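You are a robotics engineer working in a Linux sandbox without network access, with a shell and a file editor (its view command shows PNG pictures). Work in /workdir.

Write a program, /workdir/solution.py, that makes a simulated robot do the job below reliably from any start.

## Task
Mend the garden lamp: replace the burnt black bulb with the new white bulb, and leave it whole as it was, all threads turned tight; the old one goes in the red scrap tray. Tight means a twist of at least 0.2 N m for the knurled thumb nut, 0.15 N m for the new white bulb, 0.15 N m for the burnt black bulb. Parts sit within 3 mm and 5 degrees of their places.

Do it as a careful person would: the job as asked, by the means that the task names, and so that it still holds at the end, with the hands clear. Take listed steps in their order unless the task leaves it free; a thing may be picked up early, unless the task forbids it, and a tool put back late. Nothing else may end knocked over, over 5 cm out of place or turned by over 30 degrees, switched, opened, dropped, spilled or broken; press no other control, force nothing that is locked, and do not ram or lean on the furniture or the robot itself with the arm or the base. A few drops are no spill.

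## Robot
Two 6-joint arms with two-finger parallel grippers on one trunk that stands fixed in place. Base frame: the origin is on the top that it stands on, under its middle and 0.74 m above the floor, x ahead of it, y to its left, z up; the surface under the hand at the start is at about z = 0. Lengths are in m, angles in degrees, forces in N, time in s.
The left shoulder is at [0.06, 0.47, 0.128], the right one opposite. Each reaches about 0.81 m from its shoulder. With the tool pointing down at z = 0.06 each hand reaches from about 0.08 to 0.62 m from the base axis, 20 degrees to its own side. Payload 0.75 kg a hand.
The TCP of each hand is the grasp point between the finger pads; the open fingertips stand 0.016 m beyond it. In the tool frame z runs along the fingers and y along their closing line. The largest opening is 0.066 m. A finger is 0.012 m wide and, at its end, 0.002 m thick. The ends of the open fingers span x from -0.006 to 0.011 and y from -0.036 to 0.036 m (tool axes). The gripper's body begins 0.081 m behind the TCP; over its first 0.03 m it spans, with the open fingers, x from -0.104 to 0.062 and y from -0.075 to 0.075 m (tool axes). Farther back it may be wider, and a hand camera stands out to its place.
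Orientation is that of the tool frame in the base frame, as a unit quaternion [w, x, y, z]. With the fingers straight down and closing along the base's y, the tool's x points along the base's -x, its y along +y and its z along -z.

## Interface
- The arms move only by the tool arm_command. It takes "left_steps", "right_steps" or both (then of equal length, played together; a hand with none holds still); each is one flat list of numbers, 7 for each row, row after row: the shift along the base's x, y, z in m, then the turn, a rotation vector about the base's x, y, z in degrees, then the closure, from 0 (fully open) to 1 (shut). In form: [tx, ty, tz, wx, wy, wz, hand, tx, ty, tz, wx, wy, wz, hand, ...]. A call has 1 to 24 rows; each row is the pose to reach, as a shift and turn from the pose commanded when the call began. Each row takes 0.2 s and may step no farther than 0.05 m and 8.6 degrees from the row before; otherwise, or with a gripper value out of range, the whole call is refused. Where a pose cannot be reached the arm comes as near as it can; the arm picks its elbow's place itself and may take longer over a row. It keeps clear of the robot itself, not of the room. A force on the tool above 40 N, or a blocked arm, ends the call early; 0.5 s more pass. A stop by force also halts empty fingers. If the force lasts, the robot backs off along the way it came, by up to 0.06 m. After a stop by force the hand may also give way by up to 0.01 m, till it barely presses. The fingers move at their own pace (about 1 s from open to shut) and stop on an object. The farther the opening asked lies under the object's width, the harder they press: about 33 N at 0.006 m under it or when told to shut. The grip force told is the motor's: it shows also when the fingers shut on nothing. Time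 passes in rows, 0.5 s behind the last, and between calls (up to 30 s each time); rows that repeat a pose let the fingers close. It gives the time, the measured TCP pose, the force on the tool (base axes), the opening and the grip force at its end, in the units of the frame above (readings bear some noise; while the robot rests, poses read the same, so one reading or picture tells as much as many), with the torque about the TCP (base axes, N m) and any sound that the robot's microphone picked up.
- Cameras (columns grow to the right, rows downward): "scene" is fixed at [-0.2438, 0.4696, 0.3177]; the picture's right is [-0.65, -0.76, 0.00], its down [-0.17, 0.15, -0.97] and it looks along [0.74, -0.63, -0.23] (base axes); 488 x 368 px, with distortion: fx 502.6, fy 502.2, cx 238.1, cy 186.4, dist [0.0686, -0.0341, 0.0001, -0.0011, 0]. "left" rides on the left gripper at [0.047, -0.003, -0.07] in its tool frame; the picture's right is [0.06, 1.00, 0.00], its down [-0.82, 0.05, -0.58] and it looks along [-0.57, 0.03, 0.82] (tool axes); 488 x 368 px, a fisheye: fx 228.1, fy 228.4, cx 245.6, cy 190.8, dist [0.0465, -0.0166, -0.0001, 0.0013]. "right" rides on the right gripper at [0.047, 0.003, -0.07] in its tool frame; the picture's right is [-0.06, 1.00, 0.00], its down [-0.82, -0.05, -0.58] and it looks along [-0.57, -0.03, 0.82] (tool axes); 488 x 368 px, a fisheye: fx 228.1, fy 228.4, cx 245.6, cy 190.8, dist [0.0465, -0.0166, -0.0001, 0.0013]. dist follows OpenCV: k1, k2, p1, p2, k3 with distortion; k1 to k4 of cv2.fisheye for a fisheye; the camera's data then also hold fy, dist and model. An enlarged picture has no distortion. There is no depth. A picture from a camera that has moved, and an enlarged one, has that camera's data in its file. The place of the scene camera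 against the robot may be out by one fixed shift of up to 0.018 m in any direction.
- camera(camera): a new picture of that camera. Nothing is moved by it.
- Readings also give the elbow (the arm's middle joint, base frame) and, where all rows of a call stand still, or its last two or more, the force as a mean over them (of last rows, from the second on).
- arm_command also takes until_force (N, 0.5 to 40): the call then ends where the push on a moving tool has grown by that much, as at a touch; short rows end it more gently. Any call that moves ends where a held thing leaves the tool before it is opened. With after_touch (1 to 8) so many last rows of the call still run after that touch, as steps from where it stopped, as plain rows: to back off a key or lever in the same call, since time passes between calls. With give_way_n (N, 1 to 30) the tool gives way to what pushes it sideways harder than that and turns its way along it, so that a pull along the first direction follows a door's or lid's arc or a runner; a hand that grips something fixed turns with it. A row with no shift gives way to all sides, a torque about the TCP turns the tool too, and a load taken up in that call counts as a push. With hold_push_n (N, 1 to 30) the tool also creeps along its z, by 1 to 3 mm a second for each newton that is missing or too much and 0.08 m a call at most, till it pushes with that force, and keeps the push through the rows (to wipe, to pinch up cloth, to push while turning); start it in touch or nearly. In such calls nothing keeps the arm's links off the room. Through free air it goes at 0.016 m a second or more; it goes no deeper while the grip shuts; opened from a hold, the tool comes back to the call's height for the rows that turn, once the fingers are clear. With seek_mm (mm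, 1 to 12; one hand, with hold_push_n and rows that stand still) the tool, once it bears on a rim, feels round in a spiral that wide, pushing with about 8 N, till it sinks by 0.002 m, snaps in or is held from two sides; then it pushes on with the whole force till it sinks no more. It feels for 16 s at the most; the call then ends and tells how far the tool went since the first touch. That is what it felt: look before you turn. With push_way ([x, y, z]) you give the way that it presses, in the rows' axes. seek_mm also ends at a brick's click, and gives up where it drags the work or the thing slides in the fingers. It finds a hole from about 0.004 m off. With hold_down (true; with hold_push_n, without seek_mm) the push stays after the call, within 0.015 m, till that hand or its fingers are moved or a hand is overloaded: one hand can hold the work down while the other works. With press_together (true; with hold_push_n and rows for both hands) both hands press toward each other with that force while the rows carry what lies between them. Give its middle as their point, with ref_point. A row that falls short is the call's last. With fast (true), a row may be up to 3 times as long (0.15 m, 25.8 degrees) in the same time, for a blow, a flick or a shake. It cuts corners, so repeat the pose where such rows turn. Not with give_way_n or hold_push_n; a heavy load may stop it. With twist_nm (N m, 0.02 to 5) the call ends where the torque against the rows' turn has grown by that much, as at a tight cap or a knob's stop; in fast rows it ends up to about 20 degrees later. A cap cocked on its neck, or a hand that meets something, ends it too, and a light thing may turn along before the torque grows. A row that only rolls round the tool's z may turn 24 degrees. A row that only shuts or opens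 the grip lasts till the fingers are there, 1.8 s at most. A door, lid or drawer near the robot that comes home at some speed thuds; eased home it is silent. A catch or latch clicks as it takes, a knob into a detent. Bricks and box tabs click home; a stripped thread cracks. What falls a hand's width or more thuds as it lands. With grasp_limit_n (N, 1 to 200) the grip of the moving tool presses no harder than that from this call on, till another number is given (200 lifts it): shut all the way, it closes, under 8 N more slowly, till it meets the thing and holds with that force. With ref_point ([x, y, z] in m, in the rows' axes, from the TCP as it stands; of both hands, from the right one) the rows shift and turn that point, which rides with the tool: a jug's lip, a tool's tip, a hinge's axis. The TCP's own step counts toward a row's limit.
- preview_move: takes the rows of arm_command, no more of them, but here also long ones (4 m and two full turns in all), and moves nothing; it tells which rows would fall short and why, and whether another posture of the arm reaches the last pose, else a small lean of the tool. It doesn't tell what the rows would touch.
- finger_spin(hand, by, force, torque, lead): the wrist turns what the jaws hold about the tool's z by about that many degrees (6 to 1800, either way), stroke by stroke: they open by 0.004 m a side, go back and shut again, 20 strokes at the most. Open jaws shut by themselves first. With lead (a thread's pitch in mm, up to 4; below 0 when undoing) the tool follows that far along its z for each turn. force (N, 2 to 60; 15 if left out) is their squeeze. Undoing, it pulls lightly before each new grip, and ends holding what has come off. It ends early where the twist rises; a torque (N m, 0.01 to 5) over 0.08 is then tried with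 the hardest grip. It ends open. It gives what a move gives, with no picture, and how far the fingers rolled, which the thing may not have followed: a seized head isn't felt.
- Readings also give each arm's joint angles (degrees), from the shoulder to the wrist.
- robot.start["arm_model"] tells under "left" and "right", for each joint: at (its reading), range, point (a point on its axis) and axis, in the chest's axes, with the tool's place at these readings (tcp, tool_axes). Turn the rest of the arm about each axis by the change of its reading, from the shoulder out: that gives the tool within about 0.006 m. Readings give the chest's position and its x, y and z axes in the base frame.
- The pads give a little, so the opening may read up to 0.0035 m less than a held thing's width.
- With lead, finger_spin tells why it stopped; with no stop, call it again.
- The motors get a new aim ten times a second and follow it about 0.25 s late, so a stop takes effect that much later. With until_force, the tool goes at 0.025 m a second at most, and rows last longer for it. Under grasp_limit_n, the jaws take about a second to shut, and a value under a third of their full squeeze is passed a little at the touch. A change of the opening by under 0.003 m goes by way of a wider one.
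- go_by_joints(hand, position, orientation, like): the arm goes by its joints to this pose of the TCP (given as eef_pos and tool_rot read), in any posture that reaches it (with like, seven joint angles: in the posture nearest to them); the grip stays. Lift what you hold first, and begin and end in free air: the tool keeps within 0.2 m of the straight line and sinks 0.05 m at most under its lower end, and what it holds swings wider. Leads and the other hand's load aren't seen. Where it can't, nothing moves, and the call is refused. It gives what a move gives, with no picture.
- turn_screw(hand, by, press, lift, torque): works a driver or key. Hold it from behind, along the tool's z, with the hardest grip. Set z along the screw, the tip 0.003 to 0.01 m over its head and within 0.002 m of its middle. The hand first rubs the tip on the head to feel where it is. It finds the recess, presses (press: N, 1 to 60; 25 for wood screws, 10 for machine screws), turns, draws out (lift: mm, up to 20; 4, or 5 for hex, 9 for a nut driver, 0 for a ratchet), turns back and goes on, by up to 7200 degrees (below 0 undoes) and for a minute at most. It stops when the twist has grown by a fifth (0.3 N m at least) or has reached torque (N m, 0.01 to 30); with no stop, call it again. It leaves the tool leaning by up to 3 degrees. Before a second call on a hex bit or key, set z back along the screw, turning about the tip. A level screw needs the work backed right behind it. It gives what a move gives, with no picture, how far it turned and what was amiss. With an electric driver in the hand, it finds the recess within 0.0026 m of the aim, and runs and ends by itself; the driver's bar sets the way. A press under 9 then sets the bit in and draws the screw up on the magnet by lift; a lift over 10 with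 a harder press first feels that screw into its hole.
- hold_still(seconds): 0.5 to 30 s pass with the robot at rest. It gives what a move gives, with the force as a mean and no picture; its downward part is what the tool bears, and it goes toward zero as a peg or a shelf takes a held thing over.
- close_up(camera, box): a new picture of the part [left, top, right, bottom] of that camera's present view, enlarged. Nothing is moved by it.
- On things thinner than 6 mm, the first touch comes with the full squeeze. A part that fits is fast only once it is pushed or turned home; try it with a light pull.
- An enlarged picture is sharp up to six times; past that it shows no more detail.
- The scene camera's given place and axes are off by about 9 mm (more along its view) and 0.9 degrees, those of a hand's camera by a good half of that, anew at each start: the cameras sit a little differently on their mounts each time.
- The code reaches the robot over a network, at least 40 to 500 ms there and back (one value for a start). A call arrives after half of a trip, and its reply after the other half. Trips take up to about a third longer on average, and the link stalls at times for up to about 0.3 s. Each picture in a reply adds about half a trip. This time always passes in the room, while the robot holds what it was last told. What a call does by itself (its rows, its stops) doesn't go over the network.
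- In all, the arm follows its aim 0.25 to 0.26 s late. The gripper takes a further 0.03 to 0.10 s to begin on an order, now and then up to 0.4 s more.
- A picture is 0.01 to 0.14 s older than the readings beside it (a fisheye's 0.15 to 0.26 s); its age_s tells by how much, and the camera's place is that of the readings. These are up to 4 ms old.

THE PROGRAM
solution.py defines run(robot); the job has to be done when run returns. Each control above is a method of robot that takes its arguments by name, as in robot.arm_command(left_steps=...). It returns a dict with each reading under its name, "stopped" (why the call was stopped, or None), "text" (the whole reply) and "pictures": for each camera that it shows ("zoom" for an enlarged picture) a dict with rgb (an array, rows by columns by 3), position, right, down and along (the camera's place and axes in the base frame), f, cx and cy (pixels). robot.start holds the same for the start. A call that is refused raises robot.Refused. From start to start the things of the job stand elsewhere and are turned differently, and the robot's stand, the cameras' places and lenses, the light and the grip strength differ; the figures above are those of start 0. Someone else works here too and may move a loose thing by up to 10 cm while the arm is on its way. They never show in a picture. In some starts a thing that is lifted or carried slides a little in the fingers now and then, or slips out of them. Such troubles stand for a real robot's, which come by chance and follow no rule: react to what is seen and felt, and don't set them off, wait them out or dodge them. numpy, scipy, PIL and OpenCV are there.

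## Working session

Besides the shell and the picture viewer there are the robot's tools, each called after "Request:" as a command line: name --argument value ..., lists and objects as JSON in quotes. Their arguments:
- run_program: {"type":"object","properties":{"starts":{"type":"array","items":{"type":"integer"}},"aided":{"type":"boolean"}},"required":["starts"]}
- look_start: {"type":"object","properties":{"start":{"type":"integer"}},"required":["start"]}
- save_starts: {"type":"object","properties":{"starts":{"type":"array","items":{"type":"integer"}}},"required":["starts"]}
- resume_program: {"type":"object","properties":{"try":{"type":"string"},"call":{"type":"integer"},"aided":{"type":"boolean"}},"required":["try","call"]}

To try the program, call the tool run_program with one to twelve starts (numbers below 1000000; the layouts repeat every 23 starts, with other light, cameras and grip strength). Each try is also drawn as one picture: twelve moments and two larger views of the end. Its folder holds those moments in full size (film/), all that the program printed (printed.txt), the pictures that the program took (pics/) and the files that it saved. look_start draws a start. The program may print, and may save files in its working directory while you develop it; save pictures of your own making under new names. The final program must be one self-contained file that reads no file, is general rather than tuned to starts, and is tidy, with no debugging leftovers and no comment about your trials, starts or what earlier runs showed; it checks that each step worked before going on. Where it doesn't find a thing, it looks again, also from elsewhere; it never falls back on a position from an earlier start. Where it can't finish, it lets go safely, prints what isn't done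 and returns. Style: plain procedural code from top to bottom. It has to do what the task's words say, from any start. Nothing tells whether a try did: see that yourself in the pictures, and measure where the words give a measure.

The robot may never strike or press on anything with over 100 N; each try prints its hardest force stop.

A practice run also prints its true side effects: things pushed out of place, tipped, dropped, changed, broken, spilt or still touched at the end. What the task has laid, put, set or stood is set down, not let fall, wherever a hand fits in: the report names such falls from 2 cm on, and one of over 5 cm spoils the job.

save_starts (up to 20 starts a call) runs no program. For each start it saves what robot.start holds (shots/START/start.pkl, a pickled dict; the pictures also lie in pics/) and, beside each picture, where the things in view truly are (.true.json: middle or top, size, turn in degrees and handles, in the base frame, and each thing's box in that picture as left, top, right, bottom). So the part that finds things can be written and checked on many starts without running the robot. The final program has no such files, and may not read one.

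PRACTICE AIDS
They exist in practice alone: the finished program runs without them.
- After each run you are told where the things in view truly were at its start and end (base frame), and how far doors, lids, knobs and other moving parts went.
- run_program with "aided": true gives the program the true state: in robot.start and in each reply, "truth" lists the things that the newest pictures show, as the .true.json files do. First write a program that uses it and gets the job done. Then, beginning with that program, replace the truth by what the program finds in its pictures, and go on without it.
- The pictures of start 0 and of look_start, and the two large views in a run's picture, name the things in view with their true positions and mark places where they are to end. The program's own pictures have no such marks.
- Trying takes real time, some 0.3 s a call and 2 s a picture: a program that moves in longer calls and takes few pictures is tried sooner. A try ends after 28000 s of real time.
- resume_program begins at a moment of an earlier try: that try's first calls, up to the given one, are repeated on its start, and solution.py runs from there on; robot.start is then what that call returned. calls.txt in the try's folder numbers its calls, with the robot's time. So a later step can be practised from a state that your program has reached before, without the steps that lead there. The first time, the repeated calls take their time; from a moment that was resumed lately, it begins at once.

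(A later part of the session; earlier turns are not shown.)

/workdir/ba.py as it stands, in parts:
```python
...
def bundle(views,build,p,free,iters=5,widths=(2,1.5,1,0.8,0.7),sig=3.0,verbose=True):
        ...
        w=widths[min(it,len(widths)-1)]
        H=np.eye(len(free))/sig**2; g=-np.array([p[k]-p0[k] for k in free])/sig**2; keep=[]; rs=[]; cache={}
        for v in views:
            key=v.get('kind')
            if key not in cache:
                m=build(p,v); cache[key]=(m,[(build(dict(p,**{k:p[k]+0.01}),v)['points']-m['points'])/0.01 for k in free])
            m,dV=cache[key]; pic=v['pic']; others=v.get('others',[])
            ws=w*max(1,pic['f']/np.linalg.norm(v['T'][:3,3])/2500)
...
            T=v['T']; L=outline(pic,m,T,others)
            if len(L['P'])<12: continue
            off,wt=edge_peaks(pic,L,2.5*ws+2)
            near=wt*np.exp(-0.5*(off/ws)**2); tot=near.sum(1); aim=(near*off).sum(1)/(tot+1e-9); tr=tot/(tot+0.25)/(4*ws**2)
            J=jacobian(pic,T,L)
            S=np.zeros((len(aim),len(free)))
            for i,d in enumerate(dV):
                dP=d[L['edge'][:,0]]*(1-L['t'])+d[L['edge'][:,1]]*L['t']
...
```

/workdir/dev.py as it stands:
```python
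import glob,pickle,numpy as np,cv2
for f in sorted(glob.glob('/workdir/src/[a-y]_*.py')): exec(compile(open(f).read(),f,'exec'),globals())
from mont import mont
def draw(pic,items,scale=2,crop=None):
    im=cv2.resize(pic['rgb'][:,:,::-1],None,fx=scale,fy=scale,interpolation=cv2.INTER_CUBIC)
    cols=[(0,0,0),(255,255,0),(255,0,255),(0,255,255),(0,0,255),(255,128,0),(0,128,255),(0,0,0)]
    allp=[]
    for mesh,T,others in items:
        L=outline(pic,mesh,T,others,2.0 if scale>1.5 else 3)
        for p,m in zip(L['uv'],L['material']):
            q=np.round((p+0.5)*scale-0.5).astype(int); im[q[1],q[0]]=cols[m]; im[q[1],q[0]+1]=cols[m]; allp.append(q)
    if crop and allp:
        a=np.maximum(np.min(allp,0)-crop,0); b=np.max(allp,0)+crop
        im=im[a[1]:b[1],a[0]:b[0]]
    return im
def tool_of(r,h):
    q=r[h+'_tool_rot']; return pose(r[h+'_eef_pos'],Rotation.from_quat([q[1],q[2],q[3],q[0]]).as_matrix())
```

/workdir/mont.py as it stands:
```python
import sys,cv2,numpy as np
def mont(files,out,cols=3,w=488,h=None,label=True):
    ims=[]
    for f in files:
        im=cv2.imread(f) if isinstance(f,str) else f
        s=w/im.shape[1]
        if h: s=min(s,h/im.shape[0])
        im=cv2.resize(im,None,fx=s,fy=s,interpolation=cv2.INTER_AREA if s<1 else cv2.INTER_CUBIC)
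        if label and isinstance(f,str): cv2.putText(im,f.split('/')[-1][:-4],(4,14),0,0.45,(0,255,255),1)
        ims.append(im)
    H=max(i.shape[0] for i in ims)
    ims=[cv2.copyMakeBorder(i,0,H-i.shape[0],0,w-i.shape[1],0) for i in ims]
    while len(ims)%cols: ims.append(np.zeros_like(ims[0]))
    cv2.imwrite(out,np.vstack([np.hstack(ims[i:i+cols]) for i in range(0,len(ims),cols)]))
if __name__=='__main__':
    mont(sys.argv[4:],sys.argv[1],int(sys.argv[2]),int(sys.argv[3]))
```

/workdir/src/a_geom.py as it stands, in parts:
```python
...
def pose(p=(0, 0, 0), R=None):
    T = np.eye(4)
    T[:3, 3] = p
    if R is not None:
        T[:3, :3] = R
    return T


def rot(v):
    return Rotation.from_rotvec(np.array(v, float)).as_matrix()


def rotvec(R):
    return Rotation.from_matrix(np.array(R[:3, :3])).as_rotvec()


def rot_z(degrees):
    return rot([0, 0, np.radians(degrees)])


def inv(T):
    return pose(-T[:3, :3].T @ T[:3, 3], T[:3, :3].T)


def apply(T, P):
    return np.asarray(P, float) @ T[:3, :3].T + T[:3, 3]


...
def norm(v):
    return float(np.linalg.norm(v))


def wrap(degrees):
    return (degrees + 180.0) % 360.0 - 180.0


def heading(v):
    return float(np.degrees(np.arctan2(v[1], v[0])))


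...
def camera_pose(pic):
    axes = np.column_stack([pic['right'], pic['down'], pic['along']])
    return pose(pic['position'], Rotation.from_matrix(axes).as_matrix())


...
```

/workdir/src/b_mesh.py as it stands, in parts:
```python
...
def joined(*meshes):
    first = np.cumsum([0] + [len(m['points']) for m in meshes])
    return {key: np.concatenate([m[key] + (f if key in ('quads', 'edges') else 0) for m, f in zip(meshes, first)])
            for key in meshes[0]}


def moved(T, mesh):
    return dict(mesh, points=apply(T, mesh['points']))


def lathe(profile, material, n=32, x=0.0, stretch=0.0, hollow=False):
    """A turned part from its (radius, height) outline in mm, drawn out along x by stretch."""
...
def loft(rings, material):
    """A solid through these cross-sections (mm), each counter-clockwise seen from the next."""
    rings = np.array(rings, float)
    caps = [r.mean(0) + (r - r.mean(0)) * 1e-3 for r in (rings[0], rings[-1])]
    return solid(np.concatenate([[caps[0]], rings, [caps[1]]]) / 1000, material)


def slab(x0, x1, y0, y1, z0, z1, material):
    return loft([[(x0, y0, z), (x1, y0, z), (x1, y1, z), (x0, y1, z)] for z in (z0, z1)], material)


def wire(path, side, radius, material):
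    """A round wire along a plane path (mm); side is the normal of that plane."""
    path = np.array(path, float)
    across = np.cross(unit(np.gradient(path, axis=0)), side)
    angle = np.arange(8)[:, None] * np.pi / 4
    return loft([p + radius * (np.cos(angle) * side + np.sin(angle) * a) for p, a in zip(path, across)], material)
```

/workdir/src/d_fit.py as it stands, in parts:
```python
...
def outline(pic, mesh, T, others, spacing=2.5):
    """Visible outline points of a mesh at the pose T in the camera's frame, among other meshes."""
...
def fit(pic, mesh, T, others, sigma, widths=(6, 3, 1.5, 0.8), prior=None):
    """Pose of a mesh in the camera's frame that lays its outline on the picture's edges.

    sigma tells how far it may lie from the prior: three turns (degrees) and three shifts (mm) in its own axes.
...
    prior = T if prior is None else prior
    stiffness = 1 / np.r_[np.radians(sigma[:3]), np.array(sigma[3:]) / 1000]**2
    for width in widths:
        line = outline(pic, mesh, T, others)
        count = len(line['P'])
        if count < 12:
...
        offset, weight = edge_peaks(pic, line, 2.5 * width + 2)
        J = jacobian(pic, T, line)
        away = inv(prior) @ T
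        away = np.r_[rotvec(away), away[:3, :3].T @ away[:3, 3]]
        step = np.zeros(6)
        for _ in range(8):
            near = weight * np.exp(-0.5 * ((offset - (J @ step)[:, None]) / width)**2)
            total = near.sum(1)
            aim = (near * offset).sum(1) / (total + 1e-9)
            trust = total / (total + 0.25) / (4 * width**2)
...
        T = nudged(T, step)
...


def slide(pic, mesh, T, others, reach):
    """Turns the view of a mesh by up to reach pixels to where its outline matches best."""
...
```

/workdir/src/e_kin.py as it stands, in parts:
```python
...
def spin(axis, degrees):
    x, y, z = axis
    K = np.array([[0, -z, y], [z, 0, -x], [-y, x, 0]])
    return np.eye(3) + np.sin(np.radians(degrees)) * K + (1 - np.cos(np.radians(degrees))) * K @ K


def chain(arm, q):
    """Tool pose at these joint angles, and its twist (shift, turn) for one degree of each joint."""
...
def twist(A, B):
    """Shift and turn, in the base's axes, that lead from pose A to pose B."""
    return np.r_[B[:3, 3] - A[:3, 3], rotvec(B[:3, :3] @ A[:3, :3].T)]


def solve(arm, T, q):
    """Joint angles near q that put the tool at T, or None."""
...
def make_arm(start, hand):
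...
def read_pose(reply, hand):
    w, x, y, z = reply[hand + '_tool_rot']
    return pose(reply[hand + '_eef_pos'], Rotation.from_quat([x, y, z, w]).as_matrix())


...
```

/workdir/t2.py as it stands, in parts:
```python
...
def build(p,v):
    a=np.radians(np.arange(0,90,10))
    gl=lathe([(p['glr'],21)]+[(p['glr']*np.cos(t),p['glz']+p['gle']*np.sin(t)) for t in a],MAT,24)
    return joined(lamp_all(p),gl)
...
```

```bash
cd /workdir
cat > src/c_parts.py <<'E'


def dome(radius, height, last=80, first=0):
    return [(radius * np.cos(a), height + radius * np.sin(a)) for a in np.radians(np.arange(first, last + 1, 10))]


def body_shape():
    return joined(lathe([(48.15, 2.8), (48.15, 18), (44.8, 21.4)], CAST, 26, stretch=39.9),
                  lathe([(35, 21), (41.4, 21), (41.4, 28), (35, 28)], CAST, hollow=True),
                  lathe([(34.5, 21), (34.5, 21.5)], HIDDEN),
                  lathe([(15, 21), (19, 21), (19, 47), (15, 47)], WHITE, hollow=True),
                  *[lathe([(10.3, 21), (10.3, 28)], CAST, 12, x=x) for x in (-66, 66)],
                  *[lathe([(2.5, 28), (2.5, 43)], BRASS, 12, x=x) for x in (-66, 66)])


def guard_shape():
    bend = [(35.0, 4)] + [(35 * np.cos(a), 59.2 + 29.6 * np.sin(a)) for a in np.radians(np.linspace(0, 72, 7))]
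    bars = [wire([(r * np.cos(a), r * np.sin(a), z) for r, z in bend], np.array([-np.sin(a), np.cos(a), 0]), 1.8, BLACK)
            for a in np.radians([45, 135, 225, 315])]
    hoop = [(35.2 + 1.54 * np.cos(a), 44.4 + 1.54 * np.sin(a)) for a in np.arange(6) * np.pi / 3]
    return joined(lathe([(29.3, 0), (40.66, 0), (40.66, 4.1), (29.3, 4.1)], BLACK, hollow=True),
                  slab(36, 76, -9.66, 9.66, 0, 4.1, BLACK), slab(-76, -36, -9.66, 9.66, 0, 4.1, BLACK),
                  lathe([(11.66, 83.2), (11.66, 97.3)], BLACK, 24), lathe(hoop, BLACK, 12, hollow=True), *bars)


def glass_shape():
    return lathe([(34, 0), (34, 7), (27.5, 7)] + dome(27.5, 59.5), GLASS, 24)


def bulb_shape(material):
    return joined(lathe([(4, 0), (11, 5), (13, 7), (13, 22)], STEEL, 24),
                  lathe([(13, 22), (13.8, 27), (16, 33), (19.5, 41)] + dome(22.4, 53.5, first=-20), material, 32))


def nut_shape():
    return lathe([(7.2, 0), (7.2, 6.1), (12.65, 6.1), (12.65, 15)], BRASS, 24)


def finger_shape(gap):
    """Both fingers in the tool's frame."""
    y = gap * 500
    rings = [[(-20, y + 5.1, -34), (17, y + 5.1, -34), (18.3, y + 23.3, -34), (-21.1, y + 23.3, -34)],
             [(-1.8, y, 16), (8.2, y, 16), (8.2, y + 1.5, 16), (-1.8, y + 1.5, 16)]]
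    return joined(loft(rings, BLACK), loft([[(a, -b, c) for a, b, c in ring[::-1]] for ring in rings], BLACK),
                  slab(-25, 25, y + 2, y + 30, -65, -28, HIDDEN), slab(-25, 25, -y - 30, -y - 2, -65, -28, HIDDEN))


def recoloured(mesh, material):
    return dict(mesh, material=np.full_like(mesh['material'], material))


SHAPES = {'body': body_shape(), 'guard': guard_shape(), 'glass': glass_shape(), 'nut a': nut_shape(),
          'nut b': nut_shape(), 'old bulb': bulb_shape(BLACK), 'new bulb': bulb_shape(WHITE)}
# Where each part's foot sits on the lamp.
SEATS = {'guard': (0, 0, 0.029), 'glass': (0, 0, 0.021), 'nut a': (0.066, 0, 0.033), 'nut b': (-0.066, 0, 0.033),
         'old bulb': (0, 0, 0.021), 'new bulb': (0, 0, 0.021)}
E
python3 - <<'E'
import re
s=open('/workdir/src/d_fit.py').read()
s=s.replace('''    Gives the pose, the share of the outline that was found and the number of outline points."""''','''    Gives the pose, the share of the outline that was found, its number of points and the pose's information."""''')
s=s.replace("    share, count = 0.0, 0\n","")
s=s.replace("            return T, 0.0, count\n","            return {'T': T, 'share': 0.0, 'count': count}\n")
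s=s.replace('''            step = np.linalg.solve(J.T @ (J * trust[:, None]) + np.diag(stiffness), J.T @ (trust * aim) - stiffness * away)''','''            info = J.T @ (J * trust[:, None])
            step = np.linalg.solve(info + np.diag(stiffness), J.T @ (trust * aim) - stiffness * away)''')
s=s.replace('''        share = float(np.mean(((weight > 0.3) & (np.abs(offset - (J @ step)[:, None]) < 1.2)).any(1)))
    return T, share, count''','''    found = ((weight > 0.3) & (np.abs(offset - (J @ step)[:, None]) < 1.2)).any(1)
    return {'T': T, 'share': float(found.mean()), 'count': count, 'info': info}''')
open('/workdir/src/d_fit.py','w').write(s)
s=open('/workdir/ba.py').read()
s=s.replace("v['T'],v['share'],v['n']=fit(pic,m,v['T'],others,v.get('sigma',[10]*3+[30]*3),(ws,),v.get('prior'))","v.update(fit(pic,m,v['T'],others,v.get('sigma',[10]*3+[30]*3),(ws,),v.get('prior')))")
open('/workdir/ba.py','w').write(s)
E
cat >> src/e_kin.py <<'E'


def upright(yaw, lean=0.0):
    """Tool axes: fingers down, the tool's -x at this heading, the fingertips leaning out that way by lean."""
    return rot_z(yaw) @ spin((0, 1, 0), -lean) @ np.diag([-1.0, 1, -1])


def stretch(arm, T):
    """How much farther the wrist could get from the shoulder than it is with the tool at T."""
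    shoulder, elbow, wrist = arm['point'][[1, 2, 4]]
    centre = apply(T, apply(inv(arm['tool']), wrist))
    return norm(elbow - shoulder) + norm(wrist - elbow) - norm(centre - shoulder - arm['chest'])


def bearing(arm, p):
    return heading(np.asarray(p) - arm['point'][1])


def joints_for(arm, T):
    """Joint readings, elbow up, at which the tool truly lies at T; None if it is out of reach."""
    if stretch(arm, T) < 0.002:
        return None
    azimuth = bearing(arm, T[:3, 3] - 0.2 * T[:3, 2])
    roll = wrap(heading(T[:3, 1]) - 90 - azimuth)
    sense = arm['axis'][0, 2]
    q = solve(arm, T, [azimuth * sense, 15, 80, 0, 80, -roll * sense])
    if q is None:
        return None
    q = wrap(q - arm['offset'])
    inside = (q > arm['range'][:, 0] + 2).all() and (q < arm['range'][:, 1] - 2).all()
    return q if inside and q[4] > 15 else None
E
cat > src/f_move.py <<'E'


# ---------------------------------------------------------------- moving

PLAY = np.array([0.08, 0.78, 0.36, 0.15, 0.22, 0.17])     # degrees that each joint lags behind its command


class Trouble(Exception):
    """A step that could not be done."""


def tool(arm):
    return chain(arm, arm['q'] + arm['offset'])[0]


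def set_reading(arm, T):
    q = solve(arm, T, arm['q'])
    if q is not None:
        arm['q'] = q


def call(job, name, **arguments):
    """Runs one control of the robot and takes in its readings."""
    reply = getattr(job['robot'], name)(**arguments)
    take_readings(job, reply)
    return reply


def take_readings(job, reply):
    for hand, arm in job['arms'].items():
        if hand + '_eef_pos' in reply:
            arm['q'] = np.array(reply[hand + '_joint angles'])[arm['joints']]
            set_reading(arm, read_pose(reply, hand))
            arm['gap'] = reply[hand + '_finger_gap']


def play_rows(job, arm, rows, **options):
    steps = [float(v) for row in rows for v in row]
    return call(job, 'arm_command', **{arm['hand'] + '_steps': steps}, **options)


def follow(job, arm, path, **options):
    """Plays a path of joint angles, leading each joint by its play. Gives the last reply."""
    for first in range(0, len(path), 22):
        before, lead = arm['q'].copy(), arm['slack'].copy()
        origin = last = chain(arm, before + lead)[0]
        rows, previous = [], before if first == 0 else path[first - 1]
        for q in path[first:first + 22]:
            change = q - previous
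            lead = np.where(np.abs(change) > 0.03, np.sign(change) * np.maximum(PLAY, np.sign(change) * lead), lead)
            previous, aim = q, chain(arm, q + lead)[0]
            step = twist(last, aim)
            parts = int(max(norm(step[:3]) / 0.049, norm(step[3:]) / np.radians(8.5))) + 1
            for k in range(1, parts + 1):
                between = pose(last[:3, 3] + step[:3] * k / parts, rot(step[3:] * k / parts) @ last[:3, :3])
                row = twist(origin, between)
                rows.append([*row[:3], *np.degrees(row[3:]), arm['closure']])
            last = aim
        reply = play_rows(job, arm, rows[:24], **options)
        went = (arm['q'] - before) * np.sign(lead) > 0.08
        arm['slack'] = np.where(went, np.sign(lead) * PLAY, np.clip(previous + lead - arm['q'], -2 * PLAY, 2 * PLAY))
        if reply['stopped']:
            arm['slack'] = np.zeros(6)
            break
    return reply


def move(job, arm, T, pace=0.035, **options):
    """Takes the tool along a straight line to the true pose T. Gives the reply."""
    start, goal, here = arm['q'], joints_for(arm, T), tool(arm)
    if goal is None:
        raise Trouble('a pose is out of the reach of the %s arm' % arm['hand'])
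    turn = max(np.abs(goal - start)[5], np.degrees(norm(twist(here, T)[3:])))
    count = int(1.25 * max(norm(T[:3, 3] - here[:3, 3]) / pace, turn / 7.0)) + 1
    path = []
    for s in np.arange(1, count + 1) / count:
        s -= 0.25 * np.sin(2 * np.pi * s) / (2 * np.pi)
        q = start + s * (goal - start)
        between = chain(arm, q + arm['offset'])[0]
        between[:3, 3] = here[:3, 3] + s * (T[:3, 3] - here[:3, 3])
        straight = solve(arm, between, q + arm['offset']) if stretch(arm, between) > 0.002 else None
        path.append(q if straight is None else straight - arm['offset'])
    return follow(job, arm, path, **options)


def settle(job, arm, T, point=(0, 0, 0), across=0.0005, height=0.0012, tilt=0.8, tries=12):
    """Trims the pose until a point that rides with the tool is where the tool pose T would put it."""
    for _ in range(tries):
        here, J = chain(arm, arm['q'] + arm['offset'])
        lever = here[:3, :3] @ np.array(point, float)
        J[:3] += np.cross(J[3:].T, lever).T
        error = np.r_[apply(T, point) - apply(here, point), twist(here, T)[3:]]
        scale = 1 / np.array([across, across, height] + [np.radians(tilt)] * 3)
        off = error * scale
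        if max(norm(off[:2]), abs(off[2]), norm(off[3:5]), abs(off[5])) < 1:
            return True
        best = None
        for used in ([3], [4], [5], [3, 4], [0, 4], [3, 4, 5], [0, 3, 4, 5], [2, 3, 4, 5], [0, 2, 3, 4, 5], range(6)):
            step = np.zeros(6)
            step[list(used)] = np.linalg.lstsq((J * scale[:, None])[:, list(used)], off, rcond=None)[0]
            rest = norm(off - (J @ step) * scale) + 0.22 * np.dot([1.5, 1.5, 1.2, 0.6, 0.6, 0.2], step != 0)
            if best is None or rest < best[0]:
                best = rest, step
        follow(job, arm, [arm['q'] + 0.85 * best[1]])
    return False


def set_grip(job, arm, gap, force=None):
    """Opens to this gap, or with a force shuts on whatever is between the fingers."""
    arm['closure'] = float(np.clip(1 - gap / 0.066, 0, 1))
    row = [0] * 6 + [arm['closure']]
    return play_rows(job, arm, [row, row], **({'grasp_limit_n': force} if force else {}))
E
cat > src/g_look.py <<'E'


# ---------------------------------------------------------------- calibrating and looking

# The estimate holds, for each arm, six joint offsets (degrees) and its camera's turn (degrees) and shift (mm),
# and then the lamp's x, y (mm) and heading (degrees).
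SLOT = {'left': 0, 'right': 12}
SPREAD = np.array(([2.0, 1.5, 1.5, 4.0, 3.0, 3.0] + [0.4] * 3 + [4.0] * 3) * 2 + [100.0, 100.0, 30.0])
DRIFT = np.array(([0.02] * 6 + [0.0] * 6) * 2 + [0.1, 0.1, 0.1])


def mount_of(arm, x):
    v = x[SLOT[arm['hand']] + 6:][:6]
    return pose(v[3:] / 1000, rot(np.radians(v[:3]))) @ arm['nominal']


def camera_of(arm, x):
    return chain(arm, arm['q'] + x[SLOT[arm['hand']]:][:6])[0] @ mount_of(arm, x)


def lamp_of(x):
    return pose((x[24] / 1000, x[25] / 1000, 0), rot_z(x[26]))


def correct(job, predict, found, floor):
    """Takes a fitted pose into the estimate; predict gives that pose for an estimate."""
    def residual(x):
        D = inv(found['T']) @ predict(x)
        return np.r_[rotvec(D), D[:3, 3]]
    x0, P = job['x'], job['P'] + np.diag(DRIFT**2)
    noise = 2 * np.linalg.inv(found['info'] + np.eye(6)) + np.diag(np.repeat([np.radians(floor[0]), floor[1]], 3)**2)
    x = x0
    for _ in range(2):
        r = residual(x)
        H = np.column_stack([residual(x + 1e-3 * e) - r for e in np.eye(len(x))]) / 1e-3
        K = P @ H.T @ np.linalg.inv(H @ P @ H.T + noise)
        x = x0 - K @ (r + H @ (x0 - x))
    P = P - K @ H @ P
    job['x'], job['P'] = x, (P + P.T) / 2
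    for hand, arm in job['arms'].items():
        arm['offset'], arm['mount'] = x[SLOT[hand]:][:6], mount_of(arm, x)


def loosen_lamp(job, T, mm, degrees):
    """Starts the lamp's part of the estimate afresh at the pose T."""
    job['x'][24:] = 1000 * T[0, 3], 1000 * T[1, 3], heading(T[:3, 0])
    job['P'][24:], job['P'][:, 24:] = 0, 0
    job['P'][24:, 24:] = np.diag([mm**2, mm**2, degrees**2])


def snap(job, arm, box=None):
    """A picture of the hand's camera, whole or enlarged; the arm's joints are brought up to its moment."""
    reply = call(job, 'close_up', camera=arm['hand'], box=box) if box else call(job, 'camera', camera=arm['hand'])
    pic = dict(reply['pictures']['zoom' if box else arm['hand']])
    set_reading(arm, camera_pose(pic) @ inv(arm['nominal']))
    return pic


def eye(arm):
    return tool(arm) @ arm['mount']


def place_of(job, name):
    """Pose of a part in the base frame, wherever it is now."""
    if name == 'body':
        return job['lamp']
    holder, T = job['parts'][name]
    return T if holder == 'table' else job['lamp'] @ T if holder == 'lamp' else tool(job['arms'][holder]) @ T


def shape_of(job, name):
    """Shape of a part as it shows now: a glass over the socket veils what is in it."""
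    if name == 'glass' and job['parts'][name][0] == 'lamp' and job['parts']['guard'][0] == 'lamp':
        return recoloured(lathe([(27.5, 0)] + dome(27.5, 59.5), GLASS, 24), MAT)
    return SHAPES[name]


def around(job, arm, leave_out):
    """Everything known but these parts, in the frame of the hand's camera."""
    view = inv(eye(arm))
    meshes = [moved(inv(arm['mount']), finger_shape(arm['gap']))]
    return meshes + [moved(view @ place_of(job, name), shape_of(job, name)) for name in job['parts'] if name not in leave_out]


def see_fingers(job, arm, pic):
    """Finds how the camera sits on the hand from the outline of the fingers."""
    fingers = finger_shape(arm['gap'])
    T = inv(arm['mount'])
    tries = [fit(pic, fingers, T @ pose((0, 0, dz)), [], [0.3] * 3 + [5] * 3, (12, 8, 5, 3, 1.5, 0.8), T) for dz in (0, -0.006, 0.006)]
    found = max(tries, key=lambda f: f['share'])
    if found['share'] > 0.6:
        correct(job, lambda x: inv(mount_of(arm, x)), found, (0.05, 0.0001))
    return found['share'] > 0.6


def lamp_shape(job):
    """The body with the parts that are known to sit in their seats."""
    return joined(SHAPES['body'], *[moved(job['parts'][name][1], shape_of(job, name)) for name in job['seated']])


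def see_lamp(job, arm, pic, reach=0):
    """Fits the lamp near its known place and corrects the estimate. Tells whether it was there."""
    shape, others = lamp_shape(job), around(job, arm, job['seated'])
    T = inv(eye(arm)) @ lamp_of(job['x'])
    if reach:
        found = fit(pic, shape, slide(pic, shape, T, others, reach), others, [8] * 3 + [25] * 3, (6, 4, 3, 1.5, 0.8, 0.8))
    else:
        found = fit(pic, shape, T, others, [1, 1, 4, 5, 5, 2], (4, 2, 1.2, 0.8))
    job['note']('lamp', arm, pic, shape, found, others)
    if found['share'] < 0.6 or found['count'] < 80:
        return False
    if not reach:
        shift = inv(lamp_of(job['x'])) @ eye(arm) @ found['T']
        if norm(shift[:2, 3]) > 0.0015 or abs(heading(shift[:3, 0])) > 0.7:
            loosen_lamp(job, eye(arm) @ found['T'], 5, 3)
    correct(job, lambda x: inv(camera_of(arm, x)) @ lamp_of(x), found, (0.15, 0.0004))
    seen, level = eye(arm) @ found['T'], lamp_of(job['x'])
    near = np.clip(apply(inv(level), tool(arm)[:3, 3]), (-0.066, 0, 0.03), (0.066, 0, 0.045))
    job['lamp'] = pose(apply(seen, near) - apply(level, near)) @ level
    return True


def new_job(robot):
    start = robot.start
    job = {'robot': robot, 'arms': {hand: make_arm(start, hand) for hand in SLOT},
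           'x': np.zeros(len(SPREAD)), 'P': np.diag(SPREAD**2), 'note': lambda *a: None,
           'parts': {name: ('lamp', pose(seat)) for name, seat in SEATS.items() if name != 'new bulb'},
           'seated': ['guard', 'glass', 'nut a', 'nut b']}
    for hand, arm in job['arms'].items():
        nominal = inv(read_pose(start, hand)) @ camera_pose(start['pictures'][hand])
        arm.update(nominal=nominal, mount=nominal, offset=np.zeros(6), slack=np.zeros(6), closure=0.0)
    take_readings(job, start)
    return job
E
cat > t7.py <<'E'
from dev import *
np.set_printoptions(suppress=True,precision=2,linewidth=160)
class Rb: pass
import time
ok=0
for s in range(26):
    r=Rb(); r.start=pickle.load(open(f'shots/{s}/start.pkl','rb')); job=new_job(r)
    o=[]
    for h,arm in job['arms'].items():
        o.append(see_fingers(job,arm,r.start['pictures'][h]))
    print(s,o,job['x'][6:12],job['x'][18:24]); ok=ok+job['x']/26
print(ok)
for s in (1,):
    r=Rb(); r.start=pickle.load(open(f'shots/{s}/start.pkl','rb')); job=new_job(r)
    for h,arm in job['arms'].items(): see_fingers(job,arm,r.start['pictures'][h])
    job['lamp']=pose([0.24,-0.02,0],rot_z(-110)); loosen_lamp(job,job['lamp'],30,10)
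    D=pickle.load(open(f'd6_{s}.pkl','rb'))
    for i in (0,16,2,6,23,34,50,36,40,57,17,20,26):
        d=D[i]; take_readings(job,d['read']); arm=job['arms'][d['cam']]; t=time.time()
        o=see_lamp(job,arm,d['pic'],40 if i in(0,34) else 0)
        print(i,o,job['x'][SLOT[d['cam']]:][:12],job['x'][24:],(job['lamp']-lamp_of(job['x']))[:3,3]*1000,round(time.time()-t,2))
E
python3 t7.py
```

```text
0 [True, True] [-0.05 -0.04  0.13 -4.34 -4.7   5.7 ] [ 0.    0.    0.02  1.04 -0.36  1.72]
1 [True, True] [ 0.19 -0.04 -0.34 -0.43 -2.99 -0.27] [ 0.1  -0.01 -0.17  3.    1.21 -1.84]
2 [True, True] [ 0.29 -0.01 -0.48  0.63 -1.66 -2.81] [ 0.08 -0.05 -0.02 -8.57 -0.35  8.09]
3 [True, True] [-0.07 -0.03  0.07  2.93  0.99 -8.15] [  0.01  -0.04   0.03   7.75  -3.87 -15.94]
4 [True, True] [ 0.03 -0.01 -0.09 -5.85  0.28  0.12] [-0.09 -0.    0.14 -4.04 -1.07  1.39]
5 [True, True] [-0.1  -0.01  0.07  3.09 -0.55  2.16] [ 0.1  -0.05 -0.28 -2.57  3.75 11.68]
6 [True, True] [-0.16  0.01  0.21  3.61 -3.49  0.57] [-0.08  0.    0.11 -6.01  2.46  4.81]
7 [True, True] [ 0.01 -0.02  0.01  3.85 -0.58 -2.07] [-0.36 -0.04  0.52 -7.81  0.03  8.77]
8 [True, True] [-0.07 -0.01  0.07 -3.99  2.36 -1.3 ] [ 0.17 -0.01 -0.29 -3.63 -4.13  0.76]
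9 [True, True] [-0.01  0.01 -0.07 -2.89  3.42  7.07] [ 0.13  0.01 -0.26 -4.45  4.94 -2.3 ]
10 [True, True] [ 0.12  0.01 -0.21 -2.25  1.33  2.31] [-0.12 -0.02  0.23 -3.41 -2.43 -8.23]
11 [True, True] [ 0.03  0.01 -0.08  2.69  1.96  5.46] [ 0.01 -0.02  0.    0.74 -6.56 -1.15]
12 [True, True] [ 0.06 -0.   -0.13  5.42  1.5  -1.21] [-0.01  0.03 -0.02 -8.62  8.25  5.14]
13 [True, True] [ 0.07  0.04 -0.3  -4.92  1.53  5.42] [ 0.01 -0.04  0.    1.06  3.17  3.18]
14 [True, True] [ 0.01 -0.   -0.06  0.56  4.57 -0.7 ] [-0.1  -0.09  0.21 -5.24  0.88  1.34]
15 [True, True] [-0.04  0.   -0.   -7.53 -2.17  4.51] [-0.02 -0.    0.06  1.53 -4.33 -7.25]
16 [True, True] [-0.01  0.06 -0.06  1.96  2.06  4.48] [-0.23 -0.03  0.32  5.46 -0.19 -3.53]
17 [True, True] [ 0.14 -0.02 -0.22 -1.68 -3.25  2.76] [ 0.05 -0.08 -0.07 -3.62  3.7   4.49]
18 [True, True] [-0.19 -0.01  0.27 -2.32  3.68  1.56] [ 0.    0.06  0.    1.97 -0.57  5.33]
19 [True, True] [-0.    0.05 -0.01 -6.25  0.86 12.14] [ 0.23 -0.02 -0.29 -2.22 -8.34  5.47]
20 [True, True] [-0.26 -0.    0.33  1.86 -0.36 -1.07] [-0.17  0.01  0.32 -0.63 -2.64 -1.75]
21 [True, True] [ 0.09 -0.02 -0.14  0.69  4.99 -0.69] [-0.03  0.   -0.01 -3.14  2.37 11.01]
22 [True, True] [ 0.12 -0.01 -0.23 -2.35  4.22 -7.04] [ 0.01  0.   -0.   -0.32 -0.    1.05]
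23 [True, True] [-0.14 -0.01  0.21  1.35 -0.26 -6.01] [ 0.05 -0.01 -0.16 -9.08  0.94  3.49]
24 [True, True] [-0.03 -0.03 -0.01  0.06  3.56 -7.58] [ 0.12  0.01 -0.23 -3.25  2.02 -3.61]
25 [True, True] [-0.1   0.02  0.12 -2.26  0.8   4.85] [ 0.13 -0.   -0.2  -2.99 -0.34  4.94]
[ 0.    0.    0.    0.    0.    0.   -0.   -0.   -0.04 -0.71  0.7   0.78  0.    0.    0.    0.    0.    0.    0.   -0.01 -0.   -2.19 -0.06  1.43  0.    0.
  0.  ]
0 True [-0.36 -0.44 -0.31  2.95 -0.98 -0.28  0.08 -0.03 -0.18  3.    1.21 -1.85] [ 230.52   -7.22 -113.73] [-0.    0.01 -0.01] 0.29
16 True [-0.36 -0.42 -0.33  2.94 -0.97 -0.51  0.07 -0.03 -0.18  3.    1.2  -1.85] [ 230.66   -7.11 -113.51] [-0.    0.08 -0.04] 0.11
2 True [-0.33 -0.33 -0.44  2.65 -0.89 -0.32 -0.16 -0.05 -0.28  3.01  1.15 -1.88] [ 231.5    -7.4  -113.44] [ 0.06 -0.02  0.24] 0.11
6 True [-0.36 -0.24 -0.55  2.75 -0.86 -0.36 -0.13  0.01 -0.25  3.    1.18 -1.87] [ 231.4    -7.02 -113.5 ] [-0.08 -0.07  0.36] 0.11
23 True [-0.33 -0.24 -0.58  2.75 -0.85 -0.31 -0.14  0.01 -0.25  2.98  1.18 -1.8 ] [ 231.19   -6.94 -113.55] [-0.04 -0.21  0.07] 0.12
34 True [ 0.77  0.28 -0.16 -3.03 -1.69  1.43  0.15 -0.05 -0.37 -0.44 -3.   -0.25] [ 238.01   -9.37 -114.4 ] [0.   0.01 0.  ] 0.24
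50 True [ 0.93  0.22 -0.09 -3.07 -1.6   1.82  0.16 -0.12 -0.36 -0.44 -3.   -0.26] [ 236.7    -9.18 -114.21] [ 0.05 -0.27 -0.37] 0.1
36 True [ 0.94  0.29 -0.19 -3.04 -1.36  1.78  0.15 -0.29 -0.37 -0.46 -3.02 -0.24] [ 236.28   -8.8  -114.17] [-0.07 -0.02  0.02] 0.13
40 True [ 0.96  0.33 -0.22 -3.07 -1.38  1.77  0.15 -0.27 -0.37 -0.47 -3.01 -0.22] [ 236.29   -9.02 -114.11] [0.08 0.04 0.52] 0.13
57 True [ 0.97  0.34 -0.21 -3.09 -1.38  1.75  0.14 -0.26 -0.38 -0.46 -3.02 -0.28] [ 236.36   -9.01 -114.13] [ 0.03 -0.12  0.1 ] 0.14
17 True [-0.97 -0.27 -0.54  2.75 -0.86 -0.32 -0.15  0.   -0.26  2.98  1.18 -1.8 ] [ 238.45   -8.99 -114.47] [-0.01  0.    0.02] 0.12
20 True [-0.96 -0.28 -0.51  2.73 -0.89 -0.32 -0.14 -0.   -0.25  2.98  1.19 -1.8 ] [ 236.54   -7.88 -114.22] [ 0.18 -0.31  0.63] 0.11
26 True [-0.97 -0.32 -0.44  2.74 -0.96 -0.32 -0.14 -0.02 -0.25  2.99  1.18 -1.8 ] [ 236.22   -9.81 -114.28] [-0.03 -0.05 -0.05] 0.14
```

```bash
cd /workdir
cat > devrun.py <<'E'


import pickle, time, os
np.set_printoptions(suppress=True,precision=1,linewidth=170)
class Spy:
    def __init__(s,robot,n=0): s.r=robot; s.start=robot.start; s.Refused=robot.Refused; s.n=n; s.truth=robot.start.get('truth',[]); s.t0=time.time(); s.time=0
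    def __getattr__(s,name):
        def f(**kw):
            r=getattr(s.r,name)(**kw); s.n+=1
            if 'truth' in r: s.truth=r['truth']
            s.time=r.get('time',s.time)
            extra=[l for l in r['text'].split('\n') if not l.startswith(('left_','right_','chest','time','taken')) and 'joints allow' not in l and 'f, cx and cy' not in l]
            if extra or r['stopped']: print('   #%d %s:'%(s.n,name),' | '.join(extra)[:330], '' if not r['stopped'] else 'STOP '+str(r['stopped'])[:40])
            return r
        return f
NAMES={'body':'cast lamp body','guard':'wire lamp guard','glass':'lamp glass','nut':'knurled thumb nut','old':'burnt black bulb','new':'new white bulb'}
def tr(job,*names):
    return ' '.join('%s%s y%d t%s'%(n,(np.array(t['centre'])*1000).round().astype(int).tolist(),t['yaw'],t.get('tilt')) for n in names for t in job['robot'].truth if t['name']==NAMES[n] and 'centre' in t).replace(', ',',')
def dev_hooks(job):
    def note(tag,arm,pic,shape,found,others):
        n=job['robot'].n
        im=cv2.resize(pic['rgb'][:,:,::-1],None,fx=2,fy=2,interpolation=cv2.INTER_CUBIC)
        L=outline(pic,shape,found['T'],others,2.5)
        cols=[(0,0,0),(255,255,0),(255,0,255),(0,255,255),(0,0,255),(255,128,0),(0,128,255),(0,0,0)]
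        for p,m in zip(L['uv'],L['material']):
            q=np.round(2*p+0.5).astype(int); im[q[1]:q[1]+2,q[0]:q[0]+2]=cols[m]
        cv2.putText(im,'%d %s %.2f %d'%(n,tag,found['share'],found['count']),(10,30),0,0.9,(255,255,255),2)
        cv2.imwrite('o%04d_%s.jpg'%(n,tag.replace(' ','')),im,[1,85])
        rec=dict(tag=tag,n=n,hand=arm['hand'],pic={k:v for k,v in pic.items() if k not in('float','soft','rgb')},T=found['T'],share=found['share'],count=found['count'],eye=eye(arm),mount=arm['mount'],gap=arm['gap'],parts=dict(job['parts']),seated=list(job['seated']),lamp=job.get('lamp'),q=arm['q'].copy(),truth=job['robot'].truth,png=cv2.imencode('.png',pic['rgb'])[1])
        pickle.dump(rec,open('fits.pkl','ab'))
    job['note']=note
def save(job,tag):
    print('== saved',tag,'call',job['robot'].n,'t',job['robot'].time,'real',round(time.time()-job['robot'].t0))
    pickle.dump((job['robot'].n,{k:v for k,v in job.items() if k not in('robot','note')}),open('state_%s.pkl'%tag.replace(' ','_'),'wb'))
def restore(robot,blob):
    import base64
    n,job=pickle.loads(base64.b64decode(blob)); job['robot']=Spy(robot,n); dev_hooks(job); return job
def rel(job,arm):
    T=inv(job['lamp'])@tool(arm); return '%s tilt %s'%(T[:3,3]*1000,np.degrees(T[:2,2]))
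E
cat > build.sh <<'E'
#!/bin/bash
# build.sh exp.py [state.pkl]
cd /workdir; cat src/[a-y]_*.py devrun.py > solution.py
if [ -n "$2" ]; then echo "BLOB='$(base64 -w0 $2)'" >> solution.py; else echo "BLOB=None" >> solution.py; fi
cat $1 >> solution.py; python3 -m py_compile solution.py
E
chmod +x build.sh
cat > exp.py <<'E'
def run(robot):
    robot=Spy(robot); job=new_job(robot); dev_hooks(job)
    for h,arm in job['arms'].items(): see_fingers(job,arm,robot.start['pictures'][h])
    t=[t for t in robot.truth if t['name']=='lamp glass'][0]
    job['lamp']=pose(t['centre'][:2]+[0],rot_z(t['yaw'])); loosen_lamp(job,job['lamp'],15,5)
    A=job['arms']['right']; B=job['arms']['left']; c=job['lamp'][:3,3]; up=np.array([0,0,1.])
    move(job,B,pose([0.3,0.3,0.22],upright(0)))
    az=bearing(A,c)
    for i,(y,b,z) in enumerate(((0,0.06,0.22),(70,0.02,0.17),(-70,0.02,0.17),(0,0.12,0.12))):
        move(job,A,pose(c+z*up-b*rot_z(az)[:,0],upright(az+y)))
        print(see_lamp(job,A,snap(job,A),40 if i==0 else 0),job['x'][12:24],job['x'][24:])
    yaw=heading(-job['lamp'][:3,0])
    def aim(z): return pose(apply(job['lamp'],(0.066,0,z)),upright(yaw))
    set_grip(job,A,0.038)
    move(job,A,aim(0.085)); see_lamp(job,A,snap(job,A)); print(rel(job,A))
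    n=robot.n; move(job,A,aim(0.070)); print(rel(job,A)); print(settle(job,A,aim(0.07),(0,0,0.012)),robot.n-n,rel(job,A))
    see_lamp(job,A,snap(job,A)); print(rel(job,A))
    n=robot.n; move(job,A,aim(0.055),pace=0.006); print(rel(job,A)); print(settle(job,A,aim(0.055),(0,0,0.012)),robot.n-n,rel(job,A))
    see_lamp(job,A,snap(job,A)); print(rel(job,A))
    save(job,'atnut')
    print(tr(job,'body','nut'))
    for k in range(6):
        r=call(job,'finger_spin',hand='right',by=-40,lead=-1.0)
        print(r['time'],A['q'],A['gap'],rel(job,A),r['right_force'],r['right_torque'])
        see_lamp(job,A,snap(job,A)); print(tr(job,'body','nut'))
E
./build.sh exp.py
```

```text
(no output)
```

Request:
run_program --starts '[0]' --aided true

```text
start 0: the program ran to its end; ended at 115 s after 47 calls; force stops 0; side effects: none; picture: runs/008_start0/film.png
truly, at the start (base frame, m): cast lamp body middle [0.371, -0.11, 0.024], turned -123.0 degrees; lamp glass middle [0.365, -0.108, 0.064], turned -123.0 degrees; wire lamp guard middle [0.365, -0.108, 0.078], turned -123.0 degrees; new white bulb middle [0.157, 0.06, 0.038], turned -25.0 degrees; knurled thumb nut middle [0.401, -0.052, 0.04], turned -123.0 degrees; knurled thumb nut middle [0.329, -0.163, 0.04], turned -123.0 degrees; burnt black bulb middle [0.365, -0.108, 0.059], turned -123.0 degrees; red scrap tray top [0.32, -0.32, 0.004], turned -90.0 degrees; bulb block middle [0.33, 0.195, 0.014], turned -90.0 degrees; leaflet middle [0.583, 0.012, 0.133], turned -92.0 degrees; red scrap tray middle [0.32, -0.32, 0.015], turned -90.0 degrees; blue cartridge fuse middle [0.38, 0.372, 0.03], turned -90.0 degrees
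truly, at the end (base frame, m): cast lamp body middle [0.376, -0.106, 0.024], turned -122.0 degrees; lamp glass middle [0.369, -0.103, 0.064], turned -123.0 degrees; wire lamp guard middle [0.37, -0.103, 0.078], turned -122.0 degrees; new white bulb middle [0.157, 0.06, 0.038], turned -25.0 degrees; knurled thumb nut middle [0.404, -0.047, 0.04], turned -122.0 degrees; knurled thumb nut middle [0.335, -0.16, 0.041], turned 14.0 degrees; burnt black bulb middle [0.37, -0.104, 0.059], turned -122.0 degrees; red scrap tray top [0.32, -0.32, 0.004], turned -90.0 degrees; red scrap tray middle [0.32, -0.32, 0.015], turned -90.0 degrees; blue cartridge fuse middle [0.38, 0.372, 0.03], turned -90.0 degrees; green cartridge fuse middle [0.38, 0.413, 0.03], turned -90.0 degrees; bulb block middle [0.33, 0.195, 0.014], turned -90.0 degrees; porcelain screw cap middle [0.293, 0.443, 0.019], turned -90.0 degrees; grey cartridge fuse middle [0.38, 0.454, 0.03], turned -90.0 degrees; fuse rack middle [0.38, 0.454, 0.015], turned -90.0 degrees; porcelain screw cap middle [0.225, 0.477, 0.019], turned -90.0 degrees
2 -125.6]
True [-0.9 -0.  -0.3  6.4  0.6 -0.9 -0.1 -0.1 -0.   1.  -0.4  1.7] [ 359.6  -94.8 -125.2]
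True [-1.   0.2 -0.6  6.4  0.8 -1.6 -0.  -0.   0.   1.1 -0.3  1.7] [ 359.4  -95.4 -124.8]
True [-1.  -0.1 -0.2  6.4  0.7 -1.7 -0.   0.   0.1  1.  -0.3  1.7] [ 362.6 -100.6 -124.8]
[69.   5.  80.2] tilt [ 0.3 -0.1]
[67.3 -1.8 71.3] tilt [0.5 0.1]
False 13 [67.8  0.5 68.6] tilt [ 0.4 -0.2]
[64.9  1.7 68.5] tilt [ 0.5 -0.2]
[63.6 -0.7 56.8] tilt [-0.5 -0.1]
True 7 [66.2  0.1 55.4] tilt [0.2 0.1]
[67.1  0.5 55.8] tilt [0.  0.1]
== saved atnut call 35 t 40.8 real 57
body[371,-110,24] y-123 t0 nut[401,-52,40] y-123 t0 nut[329,-163,40] y-123 t0
   #36 finger_spin: fingers rolled: -40.0 | strokes: 1 
47.4 [ 52.   17.4 100.6  -6.   62.  -42.9] 0.0385 [68.  -5.1 56.3] tilt [ 0.5 -0.4] [-8.9, -5.8, 8.4] [0.2, -0.55, 0.0]
body[371,-110,24] y-123 t0 nut[401,-52,40] y-123 t0 nut[330,-163,41] y-83 t0
   #38 finger_spin: fingers rolled: -40.0 | strokes: 2 
69.5 [  50.1   16.3  101.6   -7.3   62.1 -112.4] 0.0569 [73.8 12.3 60.2] tilt [0.4 0.7] [-6.5, -12.0, 11.2] [0.68, -0.56, -0.02]
body[375,-107,24] y-122 t0 nut[404,-48,40] y-122 t0 nut[333,-160,41] y-45 t0
   #40 finger_spin: fingers rolled: -40.0 | strokes: 1 
77.0 [  51.3   16.3  101.6   -6.4   60.3 -153.4] 0.0389 [72.7 -0.9 59.3] tilt [-1.3  0.2] [0.7, 4.0, 1.0] [0.18, -0.11, 0.03]
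body[374,-108,24] y-122 t0 nut[403,-49,40] y-122 t0 nut[333,-161,41] y13 t0
   #42 finger_spin: stopped: the force on the tool changed by as much as was asked; the commanded pose is now the measured one | fingers rolled: 0.0 | strokes: 0 STOP the force on the tool changed by as much
107.2 [ 51.5  15.3  97.6  -6.   67.  -90.9] 0.0654 [70.2 -2.7 85.7] tilt [ 0.3 -0.4] [-4.0, -3.5, -0.7] [0.26, -0.15, 0.02]
body[376,-106,24] y-122 t0 nut[404,-47,40] y-122 t0 nut[335,-160,41] y14 t0
   #44 finger_spin: fingers rolled: 0.0 | strokes: 0 | stopped: the jaws are shut, and hold nothing STOP the jaws are shut, and hold nothing
112.7 [ 51.5  15.3  97.4  -6.   67.1 -90.6] 0.0 [71.6 -3.7 86.5] tilt [ 0.1 -0.3] [-3.6, -2.4, -0.1] [0.04, -0.03, 0.0]
body[376,-106,24] y-122 t0 nut[404,-47,40] y-122 t0 nut[335,-160,41] y14 t0
   #46 finger_spin: fingers rolled: 0.0 | strokes: 0 | stopped: the jaws are shut, and hold nothing STOP the jaws are shut, and hold nothing
115.2 [ 51.4  15.3  97.3  -6.   67.1 -90.6] 0.0 [71.4 -3.3 86.2] tilt [ 0.1 -0.4] [-3.3, -2.7, -1.1] [0.01, 0.05, -0.01]
body[376,-106,24] y-122 t0 nut[404,-47,40] y-122 t0 nut[335,-160,41] y14 t0
```

```bash
cd /workdir; R=$(ls -d runs/* | tail -1); ls $R; cat $R/printed.txt | cut -c1-400
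```

```text
calls.txt
film
film.png
fits.pkl
o0003_lamp.jpg
o0005_lamp.jpg
o0008_lamp.jpg
o0010_lamp.jpg
o0013_lamp.jpg
o0027_lamp.jpg
o0035_lamp.jpg
o0037_lamp.jpg
o0039_lamp.jpg
o0041_lamp.jpg
o0043_lamp.jpg
o0045_lamp.jpg
o0047_lamp.jpg
pics
printed.txt
solution.py
state_atnut.pkl
True [-0.8 -0.3 -0.   6.3  0.3 -0.7 -0.1 -0.  -0.   1.  -0.4  1.7] [ 361.2  -99.2 -125.6]
True [-0.9 -0.  -0.3  6.4  0.6 -0.9 -0.1 -0.1 -0.   1.  -0.4  1.7] [ 359.6  -94.8 -125.2]
True [-1.   0.2 -0.6  6.4  0.8 -1.6 -0.  -0.   0.   1.1 -0.3  1.7] [ 359.4  -95.4 -124.8]
True [-1.  -0.1 -0.2  6.4  0.7 -1.7 -0.   0.   0.1  1.  -0.3  1.7] [ 362.6 -100.6 -124.8]
[69.   5.  80.2] tilt [ 0.3 -0.1]
[67.3 -1.8 71.3] tilt [0.5 0.1]
False 13 [67.8  0.5 68.6] tilt [ 0.4 -0.2]
[64.9  1.7 68.5] tilt [ 0.5 -0.2]
[63.6 -0.7 56.8] tilt [-0.5 -0.1]
True 7 [66.2  0.1 55.4] tilt [0.2 0.1]
[67.1  0.5 55.8] tilt [0.  0.1]
== saved atnut call 35 t 40.8 real 57
body[371,-110,24] y-123 t0 nut[401,-52,40] y-123 t0 nut[329,-163,40] y-123 t0
   #36 finger_spin: fingers rolled: -40.0 | strokes: 1 
47.4 [ 52.   17.4 100.6  -6.   62.  -42.9] 0.0385 [68.  -5.1 56.3] tilt [ 0.5 -0.4] [-8.9, -5.8, 8.4] [0.2, -0.55, 0.0]
body[371,-110,24] y-123 t0 nut[401,-52,40] y-123 t0 nut[330,-163,41] y-83 t0
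   #38 finger_spin: fingers rolled: -40.0 | strokes: 2 
69.5 [  50.1   16.3  101.6   -7.3   62.1 -112.4] 0.0569 [73.8 12.3 60.2] tilt [0.4 0.7] [-6.5, -12.0, 11.2] [0.68, -0.56, -0.02]
body[375,-107,24] y-122 t0 nut[404,-48,40] y-122 t0 nut[333,-160,41] y-45 t0
   #40 finger_spin: fingers rolled: -40.0 | strokes: 1 
77.0 [  51.3   16.3  101.6   -6.4   60.3 -153.4] 0.0389 [72.7 -0.9 59.3] tilt [-1.3  0.2] [0.7, 4.0, 1.0] [0.18, -0.11, 0.03]
body[374,-108,24] y-122 t0 nut[403,-49,40] y-122 t0 nut[333,-161,41] y13 t0
   #42 finger_spin: stopped: the force on the tool changed by as much as was asked; the commanded pose is now the measured one | fingers rolled: 0.0 | strokes: 0 STOP the force on the tool changed by as much
107.2 [ 51.5  15.3  97.6  -6.   67.  -90.9] 0.0654 [70.2 -2.7 85.7] tilt [ 0.3 -0.4] [-4.0, -3.5, -0.7] [0.26, -0.15, 0.02]
body[376,-106,24] y-122 t0 nut[404,-47,40] y-122 t0 nut[335,-160,41] y14 t0
   #44 finger_spin: fingers rolled: 0.0 | strokes: 0 | stopped: the jaws are shut, and hold nothing STOP the jaws are shut, and hold nothing
112.7 [ 51.5  15.3  97.4  -6.   67.1 -90.6] 0.0 [71.6 -3.7 86.5] tilt [ 0.1 -0.3] [-3.6, -2.4, -0.1] [0.04, -0.03, 0.0]
body[376,-106,24] y-122 t0 nut[404,-47,40] y-122 t0 nut[335,-160,41] y14 t0
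   #46 finger_spin: fingers rolled: 0.0 | strokes: 0 | stopped: the jaws are shut, and hold nothing STOP the jaws are shut, and hold nothing
115.2 [ 51.4  15.3  97.3  -6.   67.1 -90.6] 0.0 [71.4 -3.3 86.2] tilt [ 0.1 -0.4] [-3.3, -2.7, -1.1] [0.01, 0.05, -0.01]
body[376,-106,24] y-122 t0 nut[404,-47,40] y-122 t0 nut[335,-160,41] y14 t0
```

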